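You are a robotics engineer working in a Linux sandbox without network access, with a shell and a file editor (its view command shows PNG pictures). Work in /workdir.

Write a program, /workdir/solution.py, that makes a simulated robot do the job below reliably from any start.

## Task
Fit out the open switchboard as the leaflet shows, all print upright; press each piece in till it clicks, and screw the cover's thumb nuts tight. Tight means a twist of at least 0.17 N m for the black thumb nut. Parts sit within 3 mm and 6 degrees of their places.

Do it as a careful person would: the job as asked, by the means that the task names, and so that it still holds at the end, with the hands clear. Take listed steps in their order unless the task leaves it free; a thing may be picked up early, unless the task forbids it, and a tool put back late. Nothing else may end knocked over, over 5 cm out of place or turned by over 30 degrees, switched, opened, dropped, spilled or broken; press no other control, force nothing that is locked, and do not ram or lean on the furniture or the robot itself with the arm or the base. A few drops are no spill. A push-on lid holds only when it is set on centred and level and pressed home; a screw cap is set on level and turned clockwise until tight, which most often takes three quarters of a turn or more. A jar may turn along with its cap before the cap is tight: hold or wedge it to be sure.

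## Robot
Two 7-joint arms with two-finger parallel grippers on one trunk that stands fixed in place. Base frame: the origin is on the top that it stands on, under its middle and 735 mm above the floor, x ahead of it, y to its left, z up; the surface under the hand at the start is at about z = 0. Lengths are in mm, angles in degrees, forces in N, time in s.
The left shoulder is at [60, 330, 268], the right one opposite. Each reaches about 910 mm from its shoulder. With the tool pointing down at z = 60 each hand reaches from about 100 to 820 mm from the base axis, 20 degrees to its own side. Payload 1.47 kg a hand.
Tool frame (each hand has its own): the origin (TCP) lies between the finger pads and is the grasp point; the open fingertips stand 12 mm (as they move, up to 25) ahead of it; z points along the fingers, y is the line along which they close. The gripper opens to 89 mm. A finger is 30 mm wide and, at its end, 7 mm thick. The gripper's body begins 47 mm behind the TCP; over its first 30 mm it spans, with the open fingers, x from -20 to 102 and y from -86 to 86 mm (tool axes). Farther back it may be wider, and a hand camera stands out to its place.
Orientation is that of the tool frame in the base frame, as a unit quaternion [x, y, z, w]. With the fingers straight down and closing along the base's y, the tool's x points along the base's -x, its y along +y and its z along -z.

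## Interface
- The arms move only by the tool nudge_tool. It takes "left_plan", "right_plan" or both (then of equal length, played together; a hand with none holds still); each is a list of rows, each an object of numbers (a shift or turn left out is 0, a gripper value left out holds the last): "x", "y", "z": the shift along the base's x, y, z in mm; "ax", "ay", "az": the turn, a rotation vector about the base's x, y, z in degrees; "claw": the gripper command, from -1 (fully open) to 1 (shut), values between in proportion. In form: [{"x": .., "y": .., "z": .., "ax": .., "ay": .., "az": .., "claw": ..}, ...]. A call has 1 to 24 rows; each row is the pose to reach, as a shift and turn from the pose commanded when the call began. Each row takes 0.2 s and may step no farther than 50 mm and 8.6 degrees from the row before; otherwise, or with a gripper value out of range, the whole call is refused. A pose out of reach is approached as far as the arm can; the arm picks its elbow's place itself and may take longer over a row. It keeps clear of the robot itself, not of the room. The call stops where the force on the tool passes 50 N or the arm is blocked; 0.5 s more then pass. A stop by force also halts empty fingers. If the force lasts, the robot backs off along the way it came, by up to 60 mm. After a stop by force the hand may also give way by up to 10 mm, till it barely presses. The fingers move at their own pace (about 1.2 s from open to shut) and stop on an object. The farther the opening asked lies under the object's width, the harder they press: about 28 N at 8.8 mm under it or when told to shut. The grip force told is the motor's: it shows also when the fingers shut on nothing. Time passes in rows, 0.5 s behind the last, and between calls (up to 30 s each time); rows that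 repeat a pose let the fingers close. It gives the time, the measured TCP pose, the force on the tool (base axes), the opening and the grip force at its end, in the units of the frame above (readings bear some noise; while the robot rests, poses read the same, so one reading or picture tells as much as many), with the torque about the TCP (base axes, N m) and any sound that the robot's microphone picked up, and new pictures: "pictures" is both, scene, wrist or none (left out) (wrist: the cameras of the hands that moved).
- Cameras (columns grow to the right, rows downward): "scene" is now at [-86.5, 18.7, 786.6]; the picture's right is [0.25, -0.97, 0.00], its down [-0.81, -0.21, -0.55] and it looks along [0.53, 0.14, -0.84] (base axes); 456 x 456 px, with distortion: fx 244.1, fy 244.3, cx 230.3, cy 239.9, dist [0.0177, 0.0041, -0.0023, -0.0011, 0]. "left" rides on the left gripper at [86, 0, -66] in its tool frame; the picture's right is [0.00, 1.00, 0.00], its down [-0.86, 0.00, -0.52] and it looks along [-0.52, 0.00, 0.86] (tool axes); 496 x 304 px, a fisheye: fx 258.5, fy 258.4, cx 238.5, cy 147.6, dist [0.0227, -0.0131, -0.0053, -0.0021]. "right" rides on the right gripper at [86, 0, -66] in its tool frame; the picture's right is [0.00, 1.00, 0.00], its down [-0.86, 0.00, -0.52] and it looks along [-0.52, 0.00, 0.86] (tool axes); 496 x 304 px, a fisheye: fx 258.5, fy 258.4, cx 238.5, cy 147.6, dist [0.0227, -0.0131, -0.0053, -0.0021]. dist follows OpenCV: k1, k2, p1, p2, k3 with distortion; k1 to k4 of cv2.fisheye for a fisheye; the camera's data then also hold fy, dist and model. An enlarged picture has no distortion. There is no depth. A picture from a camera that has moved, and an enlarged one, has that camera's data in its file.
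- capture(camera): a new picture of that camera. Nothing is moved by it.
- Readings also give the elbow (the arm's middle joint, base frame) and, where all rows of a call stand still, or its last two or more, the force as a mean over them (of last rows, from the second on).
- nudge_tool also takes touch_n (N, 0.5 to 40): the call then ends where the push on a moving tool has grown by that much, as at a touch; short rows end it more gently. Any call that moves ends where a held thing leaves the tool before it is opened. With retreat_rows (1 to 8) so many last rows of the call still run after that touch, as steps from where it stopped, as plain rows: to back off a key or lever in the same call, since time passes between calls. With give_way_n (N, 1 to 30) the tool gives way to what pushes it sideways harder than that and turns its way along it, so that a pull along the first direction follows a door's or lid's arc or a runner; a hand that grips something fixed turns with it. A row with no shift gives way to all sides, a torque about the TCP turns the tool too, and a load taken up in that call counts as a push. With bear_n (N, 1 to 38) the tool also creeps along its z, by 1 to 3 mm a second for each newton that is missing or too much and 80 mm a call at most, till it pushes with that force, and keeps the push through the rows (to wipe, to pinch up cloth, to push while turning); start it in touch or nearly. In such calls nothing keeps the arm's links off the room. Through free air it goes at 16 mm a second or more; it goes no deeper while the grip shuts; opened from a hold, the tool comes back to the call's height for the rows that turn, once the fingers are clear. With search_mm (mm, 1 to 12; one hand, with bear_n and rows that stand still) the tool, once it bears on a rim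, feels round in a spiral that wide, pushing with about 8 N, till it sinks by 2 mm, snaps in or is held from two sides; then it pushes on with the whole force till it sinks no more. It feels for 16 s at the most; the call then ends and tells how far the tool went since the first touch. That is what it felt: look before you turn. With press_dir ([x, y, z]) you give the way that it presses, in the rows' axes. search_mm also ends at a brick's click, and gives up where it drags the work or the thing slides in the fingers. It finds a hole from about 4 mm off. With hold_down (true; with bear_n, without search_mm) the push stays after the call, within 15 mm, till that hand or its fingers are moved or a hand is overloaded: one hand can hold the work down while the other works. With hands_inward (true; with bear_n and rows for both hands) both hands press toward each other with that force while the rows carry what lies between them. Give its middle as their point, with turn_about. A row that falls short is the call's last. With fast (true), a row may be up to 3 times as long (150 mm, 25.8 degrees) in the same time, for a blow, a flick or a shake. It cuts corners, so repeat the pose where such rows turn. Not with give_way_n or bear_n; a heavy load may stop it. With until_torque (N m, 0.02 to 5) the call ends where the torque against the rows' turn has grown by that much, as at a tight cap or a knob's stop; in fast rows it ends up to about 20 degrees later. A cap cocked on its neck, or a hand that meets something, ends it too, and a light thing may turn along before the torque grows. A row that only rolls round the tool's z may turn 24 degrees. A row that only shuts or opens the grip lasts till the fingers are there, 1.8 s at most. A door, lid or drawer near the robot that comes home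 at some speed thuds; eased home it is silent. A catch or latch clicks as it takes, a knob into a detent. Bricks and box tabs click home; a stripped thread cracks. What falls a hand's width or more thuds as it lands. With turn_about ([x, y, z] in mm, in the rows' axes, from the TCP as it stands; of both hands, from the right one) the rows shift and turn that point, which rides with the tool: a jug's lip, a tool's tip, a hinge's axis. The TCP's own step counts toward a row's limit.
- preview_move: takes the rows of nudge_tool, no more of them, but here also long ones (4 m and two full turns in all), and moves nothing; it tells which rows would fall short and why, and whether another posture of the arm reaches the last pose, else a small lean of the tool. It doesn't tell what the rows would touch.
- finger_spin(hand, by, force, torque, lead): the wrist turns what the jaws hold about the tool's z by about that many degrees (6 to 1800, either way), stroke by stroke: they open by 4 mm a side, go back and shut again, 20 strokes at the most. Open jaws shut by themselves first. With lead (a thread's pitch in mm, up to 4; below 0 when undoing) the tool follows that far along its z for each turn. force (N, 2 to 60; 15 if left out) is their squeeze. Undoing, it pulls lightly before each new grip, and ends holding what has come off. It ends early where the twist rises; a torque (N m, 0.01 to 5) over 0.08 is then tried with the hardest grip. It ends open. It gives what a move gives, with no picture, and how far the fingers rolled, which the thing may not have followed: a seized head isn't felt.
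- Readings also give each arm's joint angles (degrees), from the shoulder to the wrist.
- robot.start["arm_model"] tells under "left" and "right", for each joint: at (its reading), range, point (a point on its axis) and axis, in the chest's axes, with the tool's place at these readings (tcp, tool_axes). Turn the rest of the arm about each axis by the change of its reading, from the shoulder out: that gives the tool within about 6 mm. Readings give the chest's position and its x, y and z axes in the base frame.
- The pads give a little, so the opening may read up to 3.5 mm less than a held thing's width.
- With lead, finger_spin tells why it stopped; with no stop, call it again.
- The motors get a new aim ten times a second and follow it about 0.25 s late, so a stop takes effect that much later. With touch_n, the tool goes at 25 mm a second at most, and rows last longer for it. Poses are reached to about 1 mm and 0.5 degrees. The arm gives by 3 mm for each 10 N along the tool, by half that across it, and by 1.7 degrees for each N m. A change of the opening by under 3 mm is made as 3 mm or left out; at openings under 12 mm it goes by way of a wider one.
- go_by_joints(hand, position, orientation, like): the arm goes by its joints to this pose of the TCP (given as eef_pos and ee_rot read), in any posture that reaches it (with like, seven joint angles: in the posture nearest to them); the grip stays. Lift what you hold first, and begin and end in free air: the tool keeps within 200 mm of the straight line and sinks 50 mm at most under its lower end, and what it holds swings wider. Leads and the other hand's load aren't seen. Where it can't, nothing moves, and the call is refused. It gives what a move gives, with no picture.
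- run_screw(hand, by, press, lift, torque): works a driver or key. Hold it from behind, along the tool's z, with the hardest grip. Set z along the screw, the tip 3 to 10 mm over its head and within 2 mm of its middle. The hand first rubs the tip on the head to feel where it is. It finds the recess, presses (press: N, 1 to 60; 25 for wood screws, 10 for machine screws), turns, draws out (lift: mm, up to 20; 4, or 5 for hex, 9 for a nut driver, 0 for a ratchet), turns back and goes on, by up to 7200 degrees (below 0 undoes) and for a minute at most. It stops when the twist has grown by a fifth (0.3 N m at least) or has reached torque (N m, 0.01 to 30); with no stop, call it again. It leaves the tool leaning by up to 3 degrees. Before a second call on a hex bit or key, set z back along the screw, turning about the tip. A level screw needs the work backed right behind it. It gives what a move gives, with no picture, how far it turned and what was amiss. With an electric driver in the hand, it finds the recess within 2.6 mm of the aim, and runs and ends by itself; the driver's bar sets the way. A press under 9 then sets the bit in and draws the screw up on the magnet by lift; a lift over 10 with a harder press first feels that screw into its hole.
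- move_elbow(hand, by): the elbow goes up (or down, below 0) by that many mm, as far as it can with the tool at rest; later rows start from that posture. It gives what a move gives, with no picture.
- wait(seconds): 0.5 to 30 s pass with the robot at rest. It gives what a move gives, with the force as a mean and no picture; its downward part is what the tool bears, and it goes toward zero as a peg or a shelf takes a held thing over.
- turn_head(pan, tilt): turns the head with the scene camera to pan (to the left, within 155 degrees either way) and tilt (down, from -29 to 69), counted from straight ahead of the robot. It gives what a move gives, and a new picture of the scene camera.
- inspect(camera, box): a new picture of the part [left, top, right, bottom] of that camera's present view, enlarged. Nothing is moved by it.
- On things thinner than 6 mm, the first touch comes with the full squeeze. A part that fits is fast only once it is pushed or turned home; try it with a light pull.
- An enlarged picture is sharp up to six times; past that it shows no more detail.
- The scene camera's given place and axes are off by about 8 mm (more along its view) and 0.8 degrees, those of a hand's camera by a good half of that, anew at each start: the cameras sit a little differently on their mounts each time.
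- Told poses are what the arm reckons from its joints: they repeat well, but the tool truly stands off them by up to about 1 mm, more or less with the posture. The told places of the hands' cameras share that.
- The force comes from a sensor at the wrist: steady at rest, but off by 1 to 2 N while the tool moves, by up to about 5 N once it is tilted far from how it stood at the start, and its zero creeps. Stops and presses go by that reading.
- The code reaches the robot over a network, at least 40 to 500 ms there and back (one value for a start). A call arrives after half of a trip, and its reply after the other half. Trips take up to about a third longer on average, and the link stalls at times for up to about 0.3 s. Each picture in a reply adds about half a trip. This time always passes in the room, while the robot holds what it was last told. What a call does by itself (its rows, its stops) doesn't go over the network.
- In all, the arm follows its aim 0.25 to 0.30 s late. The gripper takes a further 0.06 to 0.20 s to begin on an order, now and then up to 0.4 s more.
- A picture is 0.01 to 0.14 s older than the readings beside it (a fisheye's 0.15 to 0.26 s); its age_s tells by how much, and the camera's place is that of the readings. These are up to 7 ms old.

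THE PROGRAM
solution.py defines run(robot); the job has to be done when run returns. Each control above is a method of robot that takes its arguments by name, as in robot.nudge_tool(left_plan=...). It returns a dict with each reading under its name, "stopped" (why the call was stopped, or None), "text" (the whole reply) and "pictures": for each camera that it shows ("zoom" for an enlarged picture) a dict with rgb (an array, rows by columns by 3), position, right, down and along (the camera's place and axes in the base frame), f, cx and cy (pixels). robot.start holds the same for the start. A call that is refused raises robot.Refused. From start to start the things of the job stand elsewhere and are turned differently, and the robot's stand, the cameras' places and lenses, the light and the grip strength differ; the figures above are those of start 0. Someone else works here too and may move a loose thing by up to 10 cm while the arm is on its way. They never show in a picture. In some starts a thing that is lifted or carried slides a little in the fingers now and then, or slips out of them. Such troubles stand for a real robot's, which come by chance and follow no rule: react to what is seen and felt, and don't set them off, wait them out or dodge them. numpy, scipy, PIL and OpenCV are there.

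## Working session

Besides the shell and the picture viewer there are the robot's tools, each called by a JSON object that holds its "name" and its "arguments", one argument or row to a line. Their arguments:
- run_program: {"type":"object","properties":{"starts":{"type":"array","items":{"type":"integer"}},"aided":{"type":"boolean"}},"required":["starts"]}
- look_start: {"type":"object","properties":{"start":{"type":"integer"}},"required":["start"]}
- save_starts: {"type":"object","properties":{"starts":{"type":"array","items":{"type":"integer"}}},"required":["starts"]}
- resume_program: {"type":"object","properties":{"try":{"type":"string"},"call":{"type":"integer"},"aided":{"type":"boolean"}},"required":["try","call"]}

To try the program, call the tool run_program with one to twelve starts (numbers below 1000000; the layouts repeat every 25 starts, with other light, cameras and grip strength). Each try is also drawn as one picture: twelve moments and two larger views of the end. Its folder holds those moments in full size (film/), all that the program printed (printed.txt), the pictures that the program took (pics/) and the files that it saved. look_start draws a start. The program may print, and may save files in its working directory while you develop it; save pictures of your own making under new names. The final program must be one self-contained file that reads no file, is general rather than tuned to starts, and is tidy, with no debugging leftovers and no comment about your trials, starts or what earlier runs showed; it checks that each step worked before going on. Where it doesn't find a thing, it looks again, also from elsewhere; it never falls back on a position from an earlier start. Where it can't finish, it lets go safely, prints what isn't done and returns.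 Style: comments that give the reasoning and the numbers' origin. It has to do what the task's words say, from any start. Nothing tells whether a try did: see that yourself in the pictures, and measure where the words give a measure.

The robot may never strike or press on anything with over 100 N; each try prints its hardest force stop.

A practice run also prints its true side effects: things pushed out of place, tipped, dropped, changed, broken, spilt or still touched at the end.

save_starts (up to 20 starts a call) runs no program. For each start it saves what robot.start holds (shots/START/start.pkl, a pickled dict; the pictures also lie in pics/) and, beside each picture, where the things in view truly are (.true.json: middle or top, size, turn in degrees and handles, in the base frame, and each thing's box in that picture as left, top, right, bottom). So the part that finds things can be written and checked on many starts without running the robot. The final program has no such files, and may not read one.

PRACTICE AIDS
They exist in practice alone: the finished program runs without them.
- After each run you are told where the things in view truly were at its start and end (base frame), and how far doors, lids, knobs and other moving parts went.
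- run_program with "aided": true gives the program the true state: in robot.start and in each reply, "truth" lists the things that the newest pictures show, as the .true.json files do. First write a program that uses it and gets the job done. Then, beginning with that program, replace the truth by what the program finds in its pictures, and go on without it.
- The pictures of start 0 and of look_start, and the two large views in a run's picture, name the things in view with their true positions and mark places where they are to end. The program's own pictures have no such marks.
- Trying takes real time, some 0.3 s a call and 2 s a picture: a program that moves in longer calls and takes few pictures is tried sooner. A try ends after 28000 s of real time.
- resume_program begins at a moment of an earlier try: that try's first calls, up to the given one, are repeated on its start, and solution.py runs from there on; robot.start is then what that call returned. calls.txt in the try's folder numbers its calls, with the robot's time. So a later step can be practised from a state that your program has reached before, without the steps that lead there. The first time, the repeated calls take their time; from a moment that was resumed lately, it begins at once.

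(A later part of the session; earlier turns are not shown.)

{"name": "run_program", "arguments": {
  "starts": [0,2,7,8]
}}

```text
start 0: the program ran to its end; ended at 1788 s after 697 calls; force stops 0; side effects: none; picture: runs/024_start0/film.png
truly, at the start (base frame, mm): grey front cover middle [738.0, 578.0, 11.0], turned 135.0 degrees; cable entry plate middle [647.0, 258.0, 17.0], turned 45.0 degrees; red main switch middle [291.0, 101.0, 18.0], turned -5.0 degrees; black leakage switch middle [301.0, -111.0, 18.0], turned 158.0 degrees; surge protector base middle [202.0, 191.0, 18.0], turned 71.0 degrees; orange surge cartridge middle [348.0, -18.0, 7.0], turned 65.0 degrees; orange surge cartridge middle [655.0, 147.0, 7.0], turned -105.0 degrees; green circuit breaker middle [456.0, 20.0, 38.0], turned 61.0 degrees; green circuit breaker middle [293.0, 225.0, 38.0], turned 40.0 degrees; blue circuit breaker middle [492.0, 52.0, 38.0], turned 47.0 degrees; yellow circuit breaker middle [398.0, 117.0, 38.0], turned 42.0 degrees; blue circuit breaker middle [380.0, 241.0, 38.0], turned 50.0 degrees; yellow circuit breaker middle [312.0, 314.0, 38.0], turned 32.0 degrees; blue neutral bar middle [497.0, 135.0, 5.0], turned 52.0 degrees; green earth bar middle [542.0, 215.0, 5.0], turned -171.0 degrees; black thumb nut middle [820.0, 369.0, 9.0], turned 63.0 degrees
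truly, at the end (base frame, mm): grey front cover middle [508.0, 367.0, 64.0], turned 45.0 degrees; cable entry plate middle [444.0, 432.0, 35.0], turned 45.0 degrees; red main switch middle [432.0, 291.0, 45.0], turned 45.0 degrees; black leakage switch middle [458.0, 316.0, 45.0], turned 45.0 degrees; surge protector base middle [483.0, 342.0, 35.0], turned 45.0 degrees; orange surge cartridge middle [477.0, 336.0, 56.0], turned 44.0 degrees; orange surge cartridge middle [489.0, 348.0, 57.0], turned -134.0 degrees; green circuit breaker middle [503.0, 361.0, 45.0], turned 45.0 degrees; green circuit breaker middle [515.0, 374.0, 45.0], turned 45.0 degrees; blue circuit breaker middle [528.0, 387.0, 45.0], turned 45.0 degrees; yellow circuit breaker middle [541.0, 400.0, 45.0], turned 45.0 degrees; blue circuit breaker middle [554.0, 413.0, 45.0], turned 45.0 degrees; yellow circuit breaker middle [567.0, 426.0, 45.0], turned 45.0 degrees; blue neutral bar middle [404.0, 353.0, 37.0], turned 45.0 degrees; green earth bar middle [524.0, 473.0, 37.0], turned 45.0 degrees; black thumb nut middle [580.0, 503.0, 65.0], turned -94.0 degrees
-2.7, 0.1, 20.2] o 44.8 g 27.7  {'heard': 'snap'}
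[695]   t1786 nudge_ l {'bear_n': 1, 'give_way_n': 1} [599.7 458.6  87.7] [128.6   0.1  87.7] F [0.4, 0.4, 0.9] o 44.8 g 27.2  
[696]   t1787 nudge_ l {'open': 53.8} [599.7 458.3  87.3] [128.4  -0.2  87.3] F [0.1, -1.1, -0.2] o 53.6 g 0.0  
[697]   t1788 nudge_ l  [598.8 458.6 157.6] [128.    0.7 157.6] F [0.1, 0.5, -0.2] o 54.0 g 0.2  
~~~~~~~~~~~~~~~~~~~~~~~~~~~~~~~~~~~~~~~~~~~~~~~~~~~~~~~~~~~~~~~~~~~~~~~~~~~~~~~~~~~~~~~~~~~~~~~~~~~~~~~~~~~~~~~~~~~~~~~~~~~~~~~~~~~~~~~~~~~~~~~~~~~~~~~~~~~~~~~~~~~~~~~~~~~~~~~~~~~~~~~~~~~~~~~~~~~~~~~~~~~~~~~~~~~~~~~~~~~~~~~~~~~~~~~~~~~~~~~~~~~~~~~~~~~~~~~~~~~~~~~~~~~~~~~~~~~~~~~~~~~~~~~~~~~~~~~~~~~~~~~~~~~~~~~~~~~~~~~~~~~~~~~~~~~~~~~~~~~~~~~~~~~~~~~~~~~~~~~~~~~~~~~~~~~~~~~~~~~~~~~~~~~~~~~~~~~~~~~~~~~~~~~~~~~~~~~~~~~~~~~~~~~~~~~~~~~~~~~~~~~~~~~~~~~~~~~~~~~~~~~~~~~~~~~~~~~~~~~~~~~~~~~~~~~~~~~~~~~~~~~~~~~~~~~~~~~~~~~~~~~~~~~~~~~~~~~~~~~~~~~~~~~~~~~~~~~~~~~~~~~~~~~~~~~~~~~~~~~~~~~~~~~~~~~~~~~~~~~~~~~~~~~~~~~~~~~~~~~~~~~~~~~~~~~~~~~~~~~~~~~~~~~~~~~~~~~~~~~~~~~~~~~~~~~~~~~~~~~~~~~~~~~~~~~~~~~~~~~~~~~~~~~~~~~~~~~~~~~~~~~~~~~~~~~~~~~~~~~~~~~~~~~~~~~~~~~~~~~~~~~~~~~~~~~~~~~~~~~~~~~~~~~~~~~~~~~~~~~~~~~~~~~~~~~~~~~~~~~~~~~~~~~~~~~~~~~~~~~~~~~~~~~~~~~~~~~~~~~~~~~~~~~~~~~~~~~~~~~~~~~~~~~~~~~~~~~~~~~~~~~~~~~~~~~~~~~~~~~~~~~~~~~~~~~~~~~~~~~~~~~~~~~~~~~~~~~~~~~~~~~~~~~~~~~~~~~~~~~~~~~~~~~~~~~~~~~~~~~~~~~~~~~~~~~~~~~~~~~~~~~~~~~~~~~~~~~~~~~~~~~~~~~~~~~~~~~~~~~~~~~~~~~~~~~~~~~~~~~~~~~~~~~~~~~~~~~~~~~~~~~~~~~~~~~~~~~~~~~~~~~~~~~~~~~~~~~~~~~~~~~~~~~~~~~~~~~~~~~~~~~~~~~~~~~~~~~~~~~~~~~~~~~~~~~~~~~~~~~~~~~~~~~~~~~~~~~~~~~~~~~~~~~~~~~~~~~~~~~~~~~~~~~~~~~~~~~~~~~~~~~~~~~~~~~~~~~~~~~~~~~~~~~~~~~~~~~~~~~~~~~~~~~~~~~~~~~~~~~~~~~~~~~~~~~~~~~~~~~~~~~~~~~~~~~~~~~~~~~~~~~~~~~~~~~~~~~~~~~~~~~~~~~~~~~~~~~~~~~~~~~~~~~~~~~~~~~~~~~~~~~~~~~~~~~~~~~~~~~~~~~~~~~~~~~~~~~~~~~~~~~~~~~~~~~~~~~~~~~~~~~~~~~~~~~~~~~~~~~~~~~~~~~~~~~~~~~~~~~~~~~~~~~~~~~~~~~~~~~~~~~~~~~~~~~~~~~~~~~~~~~~~~~~~~~~~~~~~~~~~~~~~~~~~~~~~~~~~~~~~~~~~~~~~~~~~~~~~~~~~~~~~~~~~~~~~~~~~~~~~~~~~~~~~~~~~~~~~~~~~~~~~~~~~~~~~~~~~~~~~~~~~~~~~~~~~~~~~~~~~~~~~~~~~~~~~~~~~~~~~~~~~~~~~~~~~~~~~~~~~~~~~~~~~~~~~~~~~~~~~~~~~~~~~~~~~~~~~~~~~~~~~~~~~~~~~~~~~~~~~~~~~~~~~~~~~~~~~~~~~~~~~~~~~~~~~~~~~~~~~~~~~~~~~~~~~~~~~~~~~~~~~~~~~~~~~~~~~~~~~~~~~~~~~~~~~~~~~~~~~~~~~~~~~~~~~~~~~~~~~~~~~~~~~~~~~~~~~~~~~~~~~~~~~~~~~~~~~~~~~~~~~~~~~~~~~~~~~~~~~~~~~~~~~~~~~~~~~~~~~~~~~~~~~~~~~~~~~~~~~~~~~~~~~~~~~~~~~~~~~~~~~~~~~~~~~~~~~~~~~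~~~~~~~~~~~~~~~~~~~~~~~~~~~~~~~~~~~~~~~
fitted 19

start 2: the program ran to its end; ended at 1802 s after 677 calls; force stops 0; side effects: none; picture: runs/024_start2/film.png
truly, at the start (base frame, mm): grey front cover middle [770.0, 569.0, 11.0], turned 127.0 degrees; cable entry plate middle [730.0, 241.0, 17.0], turned -141.0 degrees; red main switch middle [305.0, 120.0, 38.0], turned 51.0 degrees; black leakage switch middle [338.0, -38.0, 18.0], turned -37.0 degrees; surge protector base middle [134.0, 181.0, 18.0], turned 120.0 degrees; orange surge cartridge middle [195.0, 123.0, 7.0], turned -132.0 degrees; orange surge cartridge middle [545.0, 150.0, 7.0], turned -49.0 degrees; green circuit breaker middle [458.0, 45.0, 38.0], turned 49.0 degrees; green circuit breaker middle [256.0, 223.0, 38.0], turned 54.0 degrees; blue circuit breaker middle [479.0, 80.0, 38.0], turned 44.0 degrees; yellow circuit breaker middle [340.0, 170.0, 38.0], turned 49.0 degrees; blue circuit breaker middle [416.0, 166.0, 38.0], turned 42.0 degrees; yellow circuit breaker middle [260.0, 302.0, 38.0], turned 59.0 degrees; blue neutral bar middle [625.0, 242.0, 5.0], turned -141.0 degrees; green earth bar middle [417.0, -73.0, 5.0], turned -127.0 degrees; black thumb nut middle [545.0, 224.0, 9.0], turned -44.0 degrees
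truly, at the end (base frame, mm): grey front cover middle [509.0, 369.0, 64.0], turned 45.0 degrees; cable entry plate middle [444.0, 432.0, 35.0], turned 44.0 degrees; red main switch middle [432.0, 291.0, 45.0], turned 45.0 degrees; black leakage switch middle [458.0, 316.0, 45.0], turned 45.0 degrees; surge protector base middle [483.0, 342.0, 35.0], turned 45.0 degrees; orange surge cartridge middle [477.0, 337.0, 56.0], turned -135.0 degrees; orange surge cartridge middle [490.0, 349.0, 57.0], turned 45.0 degrees; green circuit breaker middle [515.0, 374.0, 45.0], turned 45.0 degrees; green circuit breaker middle [503.0, 361.0, 45.0], turned 45.0 degrees; blue circuit breaker middle [528.0, 387.0, 45.0], turned 45.0 degrees; yellow circuit breaker middle [541.0, 400.0, 45.0], turned 45.0 degrees; blue circuit breaker middle [554.0, 413.0, 45.0], turned 45.0 degrees; yellow circuit breaker middle [567.0, 426.0, 45.0], turned 45.0 degrees; blue neutral bar middle [404.0, 353.0, 37.0], turned 45.0 degrees; green earth bar middle [524.0, 473.0, 37.0], turned 45.0 degrees; black thumb nut middle [580.0, 503.0, 65.0], turned -136.0 degrees
4, -0.1, 20.5] o 44.9 g 27.1  {'heard': 'snap'}
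[673]   t1799 nudge_ l {'bear_n': 1, 'give_way_n': 1} [599.1 459.2  84.8] [128.3   1.2  84.8] F [3.5, 1.1, -0.2] o 44.9 g 27.1  
[674]   t1800 nudge_ l {'open': 53.8} [597.9 457.8  83.7] [126.5   1.1  83.7] F [-0.4, -2.4, -0.3] o 53.5 g 0.0  
[675]   t1802 nudge_ l  [597.2 459.8 154.3] [127.4   3.  154.3] F [-0.4, 0.1, 0.1] o 54.0 g 0.0  
~~~~~~~~~~~~~~~~~~~~~~~~~~~~~~~~~~~~~~~~~~~~~~~~~~~~~~~~~~~~~~~~~~~~~~~~~~~~~~~~~~~~~~~~~~~~~~~~~~~~~~~~~~~~~~~~~~~~~~~~~~~~~~~~~~~~~~~~~~~~~~~~~~~~~~~~~~~~~~~~~~~~~~~~~~~~~~~~~~~~~~~~~~~~~~~~~~~~~~~~~~~~~~~~~~~~~~~~~~~~~~~~~~~~~~~~~~~~~~~~~~~~~~~~~~~~~~~~~~~~~~~~~~~~~~~~~~~~~~~~~~~~~~~~~~~~~~~~~~~~~~~~~~~~~~~~~~~~~~~~~~~~~~~~~~~~~~~~~~~~~~~~~~~~~~~~~~~~~~~~~~~~~~~~~~~~~~~~~~~~~~~~~~~~~~~~~~~~~~~~~~~~~~~~~~~~~~~~~~~~~~~~~~~~~~~~~~~~~~~~~~~~~~~~~~~~~~~~~~~~~~~~~~~~~~~~~~~~~~~~~~~~~~~~~~~~~~~~~~~~~~~~~~~~~~~~~~~~~~~~~~~~~~~~~~~~~~~~~~~~~~~~~~~~~~~~~~~~~~~~~~~~~~~~~~~~~~~~~~~~~~~~~~~~~~~~~~~~~~~~~~~~~~~~~~~~~~~~~~~~~~~~~~~~~~~~~~~~~~~~~~~~~~~~~~~~~~~~~~~~~~~~~~~~~~~~~~~~~~~~~~~~~~~~~~~~~~~~~~~~~~~~~~~~~~~~~~~~~~~~~~~~~~~~~~~~~~~~~~~~~~~~~~~~~~~~~~~~~~~~~~~~~~~~~~~~~~~~~~~~~~~~~~~~~~~~~~~~~~~~~~~~~~~~~~~~~~~~~~~~~~~~~~~~~~~~~~~~~~~~~~~~~~~~~~~~~~~~~~~~~~~~~~~~~~~~~~~~~~~~~~~~~~~~~~~~~~~~~~~~~~~~~~~~~~~~~~~~~~~~~~~~~~~~~~~~~~~~~~~~~~~~~~~~~~~~~~~~~~~~~~~~~~~~~~~~~~~~~~~~~~~~~~~~~~~~~~~~~~~~~~~~~~~~~~~~~~~~~~~~~~~~~~~~~~~~~~~~~~~~~~~~~~~~~~~~~~~~~~~~~~~~~~~~~~~~~~~~~~~~~~~~~~~~~~~~~~~~~~~~~~~~~~~~~~~~~~~~~~~~~~~~~~~~~~~~~~~~~~~~~~~~~~~~~~~~~~~~~~~~~~~~~~~~~~~~~~~~~~~~~~~~~~~~~~~~~~~~~~~~~~~~~~~~~~~~~~~~~~~~~~~~~~~~~~~~~~~~~~~~~~~~~~~~~~~~~~~~~~~~~~~~~~~~~~~~~~~~~~~~~~~~~~~~~~~~~~~~~~~~~~~~~~~~~~~~~~~~~~~~~~~~~~~~~~~~~~~~~~~~~~~~~~~~~~~~~~~~~~~~~~~~~~~~~~~~~~~~~~~~~~~~~~~~~~~~~~~~~~~~~~~~~~~~~~~~~~~~~~~~~~~~~~~~~~~~~~~~~~~~~~~~~~~~~~~~~~~~~~~~~~~~~~~~~~~~~~~~~~~~~~~~~~~~~~~~~~~~~~~~~~~~~~~~~~~~~~~~~~~~~~~~~~~~~~~~~~~~~~~~~~~~~~~~~~~~~~~~~~~~~~~~~~~~~~~~~~~~~~~~~~~~~~~~~~~~~~~~~~~~~~~~~~~~~~~~~~~~~~~~~~~~~~~~~~~~~~~~~~~~~~~~~~~~~~~~~~~~~~~~~~~~~~~~~~~~~~~~~~~~~~~~~~~~~~~~~~~~~~~~~~~~~~~~~~~~~~~~~~~~~~~~~~~~~~~~~~~~~~~~~~~~~~~~~~~~~~~~~~~~~~~~~~~~~~~~~~~~~~~~~~~~~~~~~~~~~~~~~~~~~~~~~~~~~~~~~~~~~~~~~~~~~~~~~~~~~~~~~~~~~~~~~~~~~~~~~~~~~~~~~~~~~~~~~~~~~~~~~~~~~~~~~~~~~~~~~~~~~~~~~~~~~~~~~~~~~~~~~~~~~~~~~~~~~~~~~~~~~~~~~~~~~~~~~~~~~~~~~~~~~~~~~~~~~~~~~~~~~~~~~~~~~~~~~~~~~~~~~~~~~~~~~~~~~~~~~~~~~~~~~~~~~~~~~~~~~~~~~~~~~~~~~~~~~~~~~~~~~~~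~~~~~~~~~~~~~~~~~~~~~~~~~~~~~~~~~~~~~~~~~
fitted 19

start 7: the program ran to its end; ended at 1945 s after 797 calls; force stops 1, the hardest at 50 N; side effects: none; picture: runs/024_start7/film.png
truly, at the start (base frame, mm): grey front cover middle [805.0, 541.0, 11.0], turned 135.0 degrees; cable entry plate middle [621.0, 425.0, 21.0], turned 79.0 degrees; red main switch middle [103.0, 179.0, 18.0], turned -12.0 degrees; black leakage switch middle [311.0, -89.0, 18.0], turned 23.0 degrees; surge protector base middle [217.0, 245.0, 18.0], turned 143.0 degrees; orange surge cartridge middle [299.0, 39.0, 7.0], turned -90.0 degrees; orange surge cartridge middle [558.0, 191.0, 7.0], turned 134.0 degrees; green circuit breaker middle [463.0, 28.0, 38.0], turned 54.0 degrees; green circuit breaker middle [289.0, 153.0, 38.0], turned 57.0 degrees; blue circuit breaker middle [499.0, 80.0, 38.0], turned 33.0 degrees; yellow circuit breaker middle [506.0, 158.0, 38.0], turned 22.0 degrees; blue circuit breaker middle [395.0, 155.0, 38.0], turned 16.0 degrees; yellow circuit breaker middle [324.0, 271.0, 38.0], turned 45.0 degrees; blue neutral bar middle [685.0, 224.0, 5.0], turned -147.0 degrees; green earth bar middle [595.0, 148.0, 5.0], turned 45.0 degrees; black thumb nut middle [679.0, 338.0, 9.0], turned 68.0 degrees
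truly, at the end (base frame, mm): grey front cover middle [509.0, 368.0, 64.0], turned 45.0 degrees; cable entry plate middle [445.0, 432.0, 35.0], turned -135.0 degrees; red main switch middle [432.0, 291.0, 45.0], turned 45.0 degrees; black leakage switch middle [458.0, 316.0, 45.0], turned 45.0 degrees; surge protector base middle [483.0, 342.0, 35.0], turned 45.0 degrees; orange surge cartridge middle [477.0, 336.0, 57.0], turned 46.0 degrees; orange surge cartridge middle [489.0, 348.0, 57.0], turned 47.0 degrees; green circuit breaker middle [503.0, 361.0, 45.0], turned 45.0 degrees; green circuit breaker middle [515.0, 374.0, 45.0], turned 45.0 degrees; blue circuit breaker middle [528.0, 387.0, 45.0], turned 45.0 degrees; yellow circuit breaker middle [541.0, 400.0, 45.0], turned 45.0 degrees; blue circuit breaker middle [554.0, 413.0, 45.0], turned 45.0 degrees; yellow circuit breaker middle [567.0, 426.0, 45.0], turned 45.0 degrees; blue neutral bar middle [404.0, 353.0, 37.0], turned 45.0 degrees; green earth bar middle [524.0, 473.0, 37.0], turned 45.0 degrees; black thumb nut middle [455.0, 61.0, 9.0], turned 16.0 degrees
ops so far': '1, the hardest at 50 N'}
[793]       miss [0.3 0.3 2.2] [-0.2 -0.2 -0.1]
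[794]   t1943 nudge_ l {'open': 34.0} [455.7  59.   33. ] [-255.8 -181.    33. ] F [-0.2, -0.1, 0.9] o 34.1 g 0.1  {'stops so far': '1, the hardest at 50 N'}
[795]   t1944 nudge_ l  [456.3  59.6 134.6] [-255.  -181.   134.6] F [-0.4, -0.4, 0.9] o 34.1 g 0.1  {'stops so far': '1, the hardest at 50 N'}
~~~~~~~~~~~~~~~~~~~~~~~~~~~~~~~~~~~~~~~~~~~~~~~~~~~~~~~~~~~~~~~~~~~~~~~~~~~~~~~~~~~~~~~~~~~~~~~~~~~~~~~~~~~~~~~~~~~~~~~~~~~~~~~~~~~~~~~~~~~~~~~~~~~~~~~~~~~~~~~~~~~~~~~~~~~~~~~~~~~~~~~~~~~~~~~~~~~~~~~~~~~~~~~~~~~~~~~~~~~~~~~~~~~~~~~~~~~~~~~~~~~~~~~~~~~~~~~~~~~~~~~~~~~~~~~~~~~~~~~~~~~~~~~~~~~~~~~~~~~~~~~~~~~~~~~~~~~~~~~~~~~~~~~~~~~~~~~~~~~~~~~~~~~~~~~~~~~~~~~~~~~~~~~~~~~~~~~~~~~~~~~~~~~~~~~~~~~~~~~~~~~~~~~~~~~~~~~~~~~~~~~~~~~~~~~~~~~~~~~~~~~~~~~~~~~~~~~~~~~~~~~~~~~~~~~~~~~~~~~~~~~~~~~~~~~~~~~~~~~~~~~~~~~~~~~~~~~~~~~~~~~~~~~~~~~~~~~~~~~~~~~~~~~~~~~~~~~~~~~~~~~~~~~~~~~~~~~~~~~~~~~~~~~~~~~~~~~~~~~~~~~~~~~~~~~~~~~~~~~~~~~~~~~~~~~~~~~~~~~~~~~~~~~~~~~~~~~~~~~~~~~~~~~~~~~~~~~~~~~~~~~~~~~~~~~~~~~~~~~~~~~~~~~~~~~~~~~~~~~~~~~~~~~~~~~~~~~~~~~~~~~~~~~~~~~~~~~~~~~~~~~~~~~~~~~~~~~~~~~~~~~~~~~~~~~~~~~~~~~~~~~~~~~~~~~~~~~~~~~~~~~~~~~~~~~~~~~~~~~~~~~~~~~~~~~~~~~~~~~~~~~~~~~~~~~~~~~~~~~~~~~~~~~~~~~~~~~~~~~~~~~~~~~~~~~~~~~~~~~~~~~~~~~~~~~~~~~~~~~~~~~~~~~~~~~~~~~~~~~~~~~~~~~~~~~~~~~~~~~~~~~~~~~~~~~~~~~~~~~~~~~~~~~~~~~~~~~~~~~~~~~~~~~~~~~~~~~~~~~~~~~~~~~~~~~~~~~~~~~~~~~~~~~~~~~~~~~~~~~~~~~~~~~~~~~~~~~~~~~~~~~~~~~~~~~~~~~~~~~~~~~~~~~~~~~~~~~~~~~~~~~~~~~~~~~~~~~~~~~~~~~~~~~~~~~~~~~~~~~~~~~~~~~~~~~~~~~~~~~~~~~~~~~~~~~~~~~~~~~~~~~~~~~~~~~~~~~~~~~~~~~~~~~~~~~~~~~~~~~~~~~~~~~~~~~~~~~~~~~~~~~~~~~~~~~~~~~~~~~~~~~~~~~~~~~~~~~~~~~~~~~~~~~~~~~~~~~~~~~~~~~~~~~~~~~~~~~~~~~~~~~~~~~~~~~~~~~~~~~~~~~~~~~~~~~~~~~~~~~~~~~~~~~~~~~~~~~~~~~~~~~~~~~~~~~~~~~~~~~~~~~~~~~~~~~~~~~~~~~~~~~~~~~~~~~~~~~~~~~~~~~~~~~~~~~~~~~~~~~~~~~~~~~~~~~~~~~~~~~~~~~~~~~~~~~~~~~~~~~~~~~~~~~~~~~~~~~~~~~~~~~~~~~~~~~~~~~~~~~~~~~~~~~~~~~~~~~~~~~~~~~~~~~~~~~~~~~~~~~~~~~~~~~~~~~~~~~~~~~~~~~~~~~~~~~~~~~~~~~~~~~~~~~~~~~~~~~~~~~~~~~~~~~~~~~~~~~~~~~~~~~~~~~~~~~~~~~~~~~~~~~~~~~~~~~~~~~~~~~~~~~~~~~~~~~~~~~~~~~~~~~~~~~~~~~~~~~~~~~~~~~~~~~~~~~~~~~~~~~~~~~~~~~~~~~~~~~~~~~~~~~~~~~~~~~~~~~~~~~~~~~~~~~~~~~~~~~~~~~~~~~~~~~~~~~~~~~~~~~~~~~~~~~~~~~~~~~~~~~~~~~~~~~~~~~~~~~~~~~~~~~~~~~~~~~~~~~~~~~~~~~~~~~~~~~~~~~~~~~~~~~~~~~~~~~~~~~~~~~~~~~~~~~~~~~~~~~~~~~~~~~~~~~~~~~~~~~~~~~~~~~~~~~~~~~~~~~~~~~~~~~~~~~~~~~~~~~~~~~~~~~~~~~~~~~~~~~~~~~~~~~~~~~~~~~~~~~~~~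~~
fitted 15

start 8: the program ran to its end; ended at 1441 s after 528 calls; force stops 0; side effects: none; picture: runs/024_start8/film.png
truly, at the start (base frame, mm): grey front cover middle [784.0, 589.0, 11.0], turned 135.0 degrees; cable entry plate middle [701.0, 272.0, 17.0], turned 34.0 degrees; red main switch middle [377.0, 39.0, 38.0], turned 25.0 degrees; black leakage switch middle [244.0, 73.0, 18.0], turned 68.0 degrees; surge protector base middle [145.0, 199.0, 18.0], turned -64.0 degrees; orange surge cartridge middle [302.0, -57.0, 7.0], turned -67.0 degrees; orange surge cartridge middle [393.0, -70.0, 7.0], turned -110.0 degrees; green circuit breaker middle [459.0, 40.0, 38.0], turned 44.0 degrees; green circuit breaker middle [258.0, 245.0, 38.0], turned 43.0 degrees; blue circuit breaker middle [478.0, 81.0, 38.0], turned 37.0 degrees; yellow circuit breaker middle [383.0, 244.0, 39.0], turned 52.0 degrees; blue circuit breaker middle [384.0, 141.0, 38.0], turned 44.0 degrees; yellow circuit breaker middle [299.0, 297.0, 38.0], turned 48.0 degrees; blue neutral bar middle [552.0, 176.0, 5.0], turned 128.0 degrees; green earth bar middle [638.0, 179.0, 5.0], turned -128.0 degrees; black thumb nut middle [423.0, 174.0, 9.0], turned -47.0 degrees
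truly, at the end (base frame, mm): grey front cover middle [509.0, 368.0, 64.0], turned 45.0 degrees; cable entry plate middle [444.0, 432.0, 35.0], turned 45.0 degrees; red main switch middle [432.0, 291.0, 45.0], turned 45.0 degrees; black leakage switch middle [458.0, 316.0, 45.0], turned 45.0 degrees; surge protector base middle [483.0, 342.0, 35.0], turned -135.0 degrees; orange surge cartridge middle [477.0, 336.0, 56.0], turned 45.0 degrees; orange surge cartridge middle [489.0, 348.0, 56.0], turned -135.0 degrees; green circuit breaker middle [503.0, 361.0, 45.0], turned 45.0 degrees; green circuit breaker middle [515.0, 374.0, 45.0], turned 45.0 degrees; blue circuit breaker middle [528.0, 387.0, 45.0], turned 45.0 degrees; yellow circuit breaker middle [567.0, 426.0, 45.0], turned 45.0 degrees; blue circuit breaker middle [554.0, 413.0, 45.0], turned 45.0 degrees; yellow circuit breaker middle [541.0, 400.0, 45.0], turned 45.0 degrees; green earth bar middle [524.0, 473.0, 37.0], turned 45.0 degrees; black thumb nut middle [374.0, 296.0, 65.0], turned 101.0 degrees; white blanking piece middle [580.0, 439.0, 62.0], turned -135.0 degrees
0, -0.4, 20.1] o 44.9 g 27.7  {'heard': 'snap'}
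[524]   t1438 nudge_ l {'bear_n': 1, 'give_way_n': 1} [598.  458.3  85.2] [127.4   0.7  85.2] F [2.0, -2.6, 0.7] o 44.9 g 27.4  
[525]   t1440 nudge_ l {'open': 53.8} [597.8 458.5  84.4] [127.4   1.   84.4] F [2.8, -2.5, -1.1] o 53.6 g 0.0  
[526]   t1441 nudge_ l  [597.2 459.8 155.4] [127.9   2.3 155.4] F [0.7, -0.9, -0.2] o 54.0 g 0.2  
~~~~~~~~~~~~~~~~~~~~~~~~~~~~~~~~~~~~~~~~~~~~~~~~~~~~~~~~~~~~~~~~~~~~~~~~~~~~~~~~~~~~~~~~~~~~~~~~~~~~~~~~~~~~~~~~~~~~~~~~~~~~~~~~~~~~~~~~~~~~~~~~~~~~~~~~~~~~~~~~~~~~~~~~~~~~~~~~~~~~~~~~~~~~~~~~~~~~~~~~~~~~~~~~~~~~~~~~~~~~~~~~~~~~~~~~~~~~~~~~~~~~~~~~~~~~~~~~~~~~~~~~~~~~~~~~~~~~~~~~~~~~~~~~~~~~~~~~~~~~~~~~~~~~~~~~~~~~~~~~~~~~~~~~~~~~~~~~~~~~~~~~~~~~~~~~~~~~~~~~~~~~~~~~~~~~~~~~~~~~~~~~~~~~~~~~~~~~~~~~~~~~~~~~~~~~~~~~~~~~~~~~~~~~~~~~~~~~~~~~~~~~~~~~~~~~~~~~~~~~~~~~~~~~~~~~~~~~~~~~~~~~~~~~~~~~~~~~~~~~~~~~~~~~~~~~~~~~~~~~~~~~~~~~~~~~~~~~~~~~~~~~~~~~~~~~~~~~~~~~~~~~~~~~~~~~~~~~~~~~~~~~~~~~~~~~~~~~~~~~~~~~~~~~~~~~~~~~~~~~~~~~~~~~~~~~~~~~~~~~~~~~~~~~~~~~~~~~~~~~~~~~~~~~~~~~~~~~~~~~~~~~~~~~~~~~~~~~~~~~~~~~~~~~~~~~~~~~~~~~~~~~~~~~~~~~~~~~~~~~~~~~~~~~~~~~~~~~~~~~~~~~~~~~~~~~~~~~~~~~~~~~~~~~~~~~~~~~~~~~~~~~~~~~~~~~~~~~~~~~~~~~~~~~~~~~~~~~~~~~~~~~~~~~~~~~~~~~~~~~~~~~~~~~~~~~~~~~~~~~~~~~~~~~~~~~~~~~~~~~~~~~~~~~~~~~~~~~~~~~~~~~~~~~~~~~~~~~~~~~~~~~~~~~~~~~~~~~~~~~~~~~~~~~~~~~~~~~~~~~~~~~~~~~~~~~~~~~~~~~~~~~~~~~~~~~~~~~~~~~~~~~~~~~~~~~~~~~~~~~~~~~~~~~~~~~~~~~~~~~~~~~~~~~~~~~~~~~~~~~~~~~~~~~~~~~~~~~~~~~~~~~~~~~~~~~~~~~~~~~~~~~~~~~~~~~~~~~~~~~~~~~~~~~~~~~~~~~~~~~~~~~~~~~~~~~~~~~~~~~~~~~~~~~~~~~~~~~~~~~~~~~~~~~~~~~~~~~~~~~~~~~~~~~~~~~~~~~~~~~~~~~~~~~~~~~~~~~~~~~~~~~~~~~~~~~~~~~~~~~~~~~~~~~~~~~~~~~~~~~~~~~~~~~~~~~~~~~~~~~~~~~~~~~~~~~~~~~~~~~~~~~~~~~~~~~~~~~~~~~~~~~~~~~~~~~~~~~~~~~~~~~~~~~~~~~~~~~~~~~~~~~~~~~~~~~~~~~~~~~~~~~~~~~~~~~~~~~~~~~~~~~~~~~~~~~~~~~~~~~~~~~~~~~~~~~~~~~~~~~~~~~~~~~~~~~~~~~~~~~~~~~~~~~~~~~~~~~~~~~~~~~~~~~~~~~~~~~~~~~~~~~~~~~~~~~~~~~~~~~~~~~~~~~~~~~~~~~~~~~~~~~~~~~~~~~~~~~~~~~~~~~~~~~~~~~~~~~~~~~~~~~~~~~~~~~~~~~~~~~~~~~~~~~~~~~~~~~~~~~~~~~~~~~~~~~~~~~~~~~~~~~~~~~~~~~~~~~~~~~~~~~~~~~~~~~~~~~~~~~~~~~~~~~~~~~~~~~~~~~~~~~~~~~~~~~~~~~~~~~~~~~~~~~~~~~~~~~~~~~~~~~~~~~~~~~~~~~~~~~~~~~~~~~~~~~~~~~~~~~~~~~~~~~~~~~~~~~~~~~~~~~~~~~~~~~~~~~~~~~~~~~~~~~~~~~~~~~~~~~~~~~~~~~~~~~~~~~~~~~~~~~~~~~~~~~~~~~~~~~~~~~~~~~~~~~~~~~~~~~~~~~~~~~~~~~~~~~~~~~~~~~~~~~~~~~~~~~~~~~~~~~~~~~~~~~~~~~~~~~~~~~~~~~~~~~~~~~~~~~~~~~~~~~~~~~~~~~~~~~~~~~~~~~~~~~~~~~~~~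~~~~~~~~~~~~~~~~~~~~~~~~~~~~~~~~~~~~~~~~~
fitted 19
```

```bash
cd /workdir && for s in 0 2 7 8; do echo "== $s"; grep -E "TROUBLE|LOOKAROUND|SURVEY|REFUSED|sure |PUTDOWN" runs/024_start$s/printed.txt | cut -c1-150; done
```

```text
== 0
[0] SURVEY
[70] TROUBLE At the green bar: the green bar has left the fingers.
[71] LOOKAROUND [508.6 216.4 122.9]
[130] PUTDOWN
[170] TROUBLE At the leakage switch: the leakage switch has slid in the fingers.
[170] PUTDOWN
[229] sure cartridge 0.16
[251] TROUBLE At the cartridge: the cartridge has met something on its way in.
[259] TROUBLE At the cartridge: the cartridge has met something on its way in.
[264] TROUBLE At the cartridge: the cartridge sits badly in the fingers.
[265] PUTDOWN
[283] TROUBLE At the cartridge: the cartridge has met something on its way in.
[301] sure cartridge 0.00
[308] PUTDOWN
[336] TROUBLE At the cartridge: the cartridge has met something on its way in.
[344] TROUBLE At the cartridge: the cartridge has met something on its way in.
[349] TROUBLE At the cartridge: the cartridge sits badly in the fingers.
[350] PUTDOWN
[352] TROUBLE At the cartridge: the cartridge has left the fingers.
[353] LOOKAROUND [398.8  32.5 124.9]
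[372] sure cartridge 0.01
[379] PUTDOWN
[406] TROUBLE At the cartridge: the cartridge has met something on its way in.
[440] PUTDOWN
[500] PUTDOWN
[528] PUTDOWN
[575] TROUBLE At the nut: the nut has left the fingers.
[577] LOOKAROUND [489.2 188.2 128.9]
[611] PUTDOWN
[666] PUTDOWN
== 2
[0] SURVEY
[41] sure blue bar 0.15
[48] PUTDOWN
[60] go_by_joints REFUSED it found no way there; nothing moved
[142] PUTDOWN
[179] go_by_joints REFUSED it found no way there; nothing moved
[203] TROUBLE At the cartridge: the fingers stopped at 0.0 mm on the cartridge.
[205] LOOKAROUND [545.3 149.1  24.8]
[232] TROUBLE At the cartridge: the cartridge sits badly in the fingers.
[232] PUTDOWN
[261] sure cartridge 0.13
[283] TROUBLE At the cartridge: the cartridge has met something on its way in.
[291] TROUBLE At the cartridge: the cartridge has met something on its way in.
[297] TROUBLE At the cartridge: the cartridge sits badly in the fingers.
[298] PUTDOWN
[316] TROUBLE At the cartridge: the cartridge has met something on its way in.
[324] TROUBLE At the cartridge: the cartridge has met something on its way in.
[329] TROUBLE At the cartridge: the cartridge sits badly in the fingers.
[330] PUTDOWN
[348] TROUBLE At the cartridge: the cartridge has met something on its way in.
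[357] TROUBLE At the cartridge: the cartridge has met something on its way in.
[362] TROUBLE At the cartridge: the cartridge sits badly in the fingers.
[363] PUTDOWN
[381] TROUBLE At the cartridge: the cartridge has met something on its way in.
[398] TROUBLE At the green breaker: the green breaker has left the fingers.
[399] LOOKAROUND [457.8  45.6 138.3]
[416] PUTDOWN
[444] PUTDOWN
[519] PUTDOWN
[624] sure blank 0.11
[630] PUTDOWN
[632] TROUBLE At the blank: the blank has left the fingers.
[634] LOOKAROUND [535.8 103.9 121.2]
[649] sure blank 0.09
== 7
[0] SURVEY
[45] PUTDOWN
[82] PUTDOWN
[136] PUTDOWN
[172] PUTDOWN
[187] TROUBLE At the leakage switch: the leakage switch has slid in the fingers.
[187] PUTDOWN
[199] PUTDOWN
[210] PUTDOWN
[247] go_by_joints REFUSED it found no way there; nothing moved
[268] sure cartridge 0.13
[299] PUTDOWN
[312] TROUBLE At the cartridge: the cartridge has left the fingers.
[313] LOOKAROUND [355.1  82.3 126.1]
[328] sure cartridge 0.14
[335] go_by_joints REFUSED it found no way there; nothing moved
[351] TROUBLE At the cartridge: the cartridge has met something on its way in.
[359] TROUBLE At the cartridge: the cartridge has met something on its way in.
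[364] TROUBLE At the cartridge: the cartridge sits badly in the fingers.
[365] PUTDOWN
[384] TROUBLE At the cartridge: the cartridge has met something on its way in.
[392] TROUBLE At the cartridge: the cartridge has met something on its way in.
[398] TROUBLE At the cartridge: the cartridge sits badly in the fingers.
[399] PUTDOWN
[417] TROUBLE At the cartridge: the cartridge has met something on its way in.
[425] TROUBLE At the cartridge: the cartridge has met something on its way in.
[430] TROUBLE At the cartridge: the cartridge sits badly in the fingers.
[431] PUTDOWN
[522] TROUBLE At the blue breaker: the blue breaker has left the fingers.
[523] LOOKAROUND [395.5 154.7 137.1]
[611] TROUBLE At the nut: the nut doesn't get tight.
[613] LOOKAROUND [373.4 296.8  89.6]
[635] TROUBLE At the nut: the nut has missed its stud.
[640] TROUBLE At the nut: the nut sits badly in the fingers.
[641] PUTDOWN
[658] TROUBLE At the nut: the nut has missed its stud.
[665] TROUBLE At the nut: the nut has missed its stud.
[670] TROUBLE At the nut: the nut sits badly in the fingers.
[671] PUTDOWN
[688] TROUBLE At the nut: the nut has missed its stud.
[695] TROUBLE At the nut: the nut has missed its stud.
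[701] TROUBLE At the nut: the nut sits badly in the fingers.
[702] PUTDOWN
[719] TROUBLE At the nut: the nut has missed its stud.
[726] TROUBLE At the nut: the nut has missed its stud.
[731] TROUBLE At the nut: the nut sits badly in the fingers.
[732] PUTDOWN
[749] TROUBLE At the nut: the nut has missed its stud.
[756] TROUBLE At the nut: the nut has missed its stud.
[761] TROUBLE At the nut: the nut sits badly in the fingers.
[762] PUTDOWN
[765] TROUBLE At the nut: the nut has left the fingers.
[767] LOOKAROUND [360.6  83.9  16.4]
[789] TROUBLE At the nut: the nut has missed its stud.
[790] PUTDOWN
== 8
[0] SURVEY
[66] sure green bar 0.32
[73] PUTDOWN
[186] sure cartridge 0.14
[192] go_by_joints REFUSED it found no way there; nothing moved
[209] TROUBLE At the cartridge: the cartridge has met something on its way in.
[223] sure cartridge 0.15
[244] TROUBLE At the cartridge: the cartridge has met something on its way in.
[279] PUTDOWN
[324] PUTDOWN
[354] TROUBLE At the blue breaker: the blue breaker sits badly in the fingers.
[354] PUTDOWN
[381] PUTDOWN
[459] sure blank 0.15
[465] go_by_joints REFUSED it found no way there; nothing moved
[487] sure blank 0.13
[493] PUTDOWN
```

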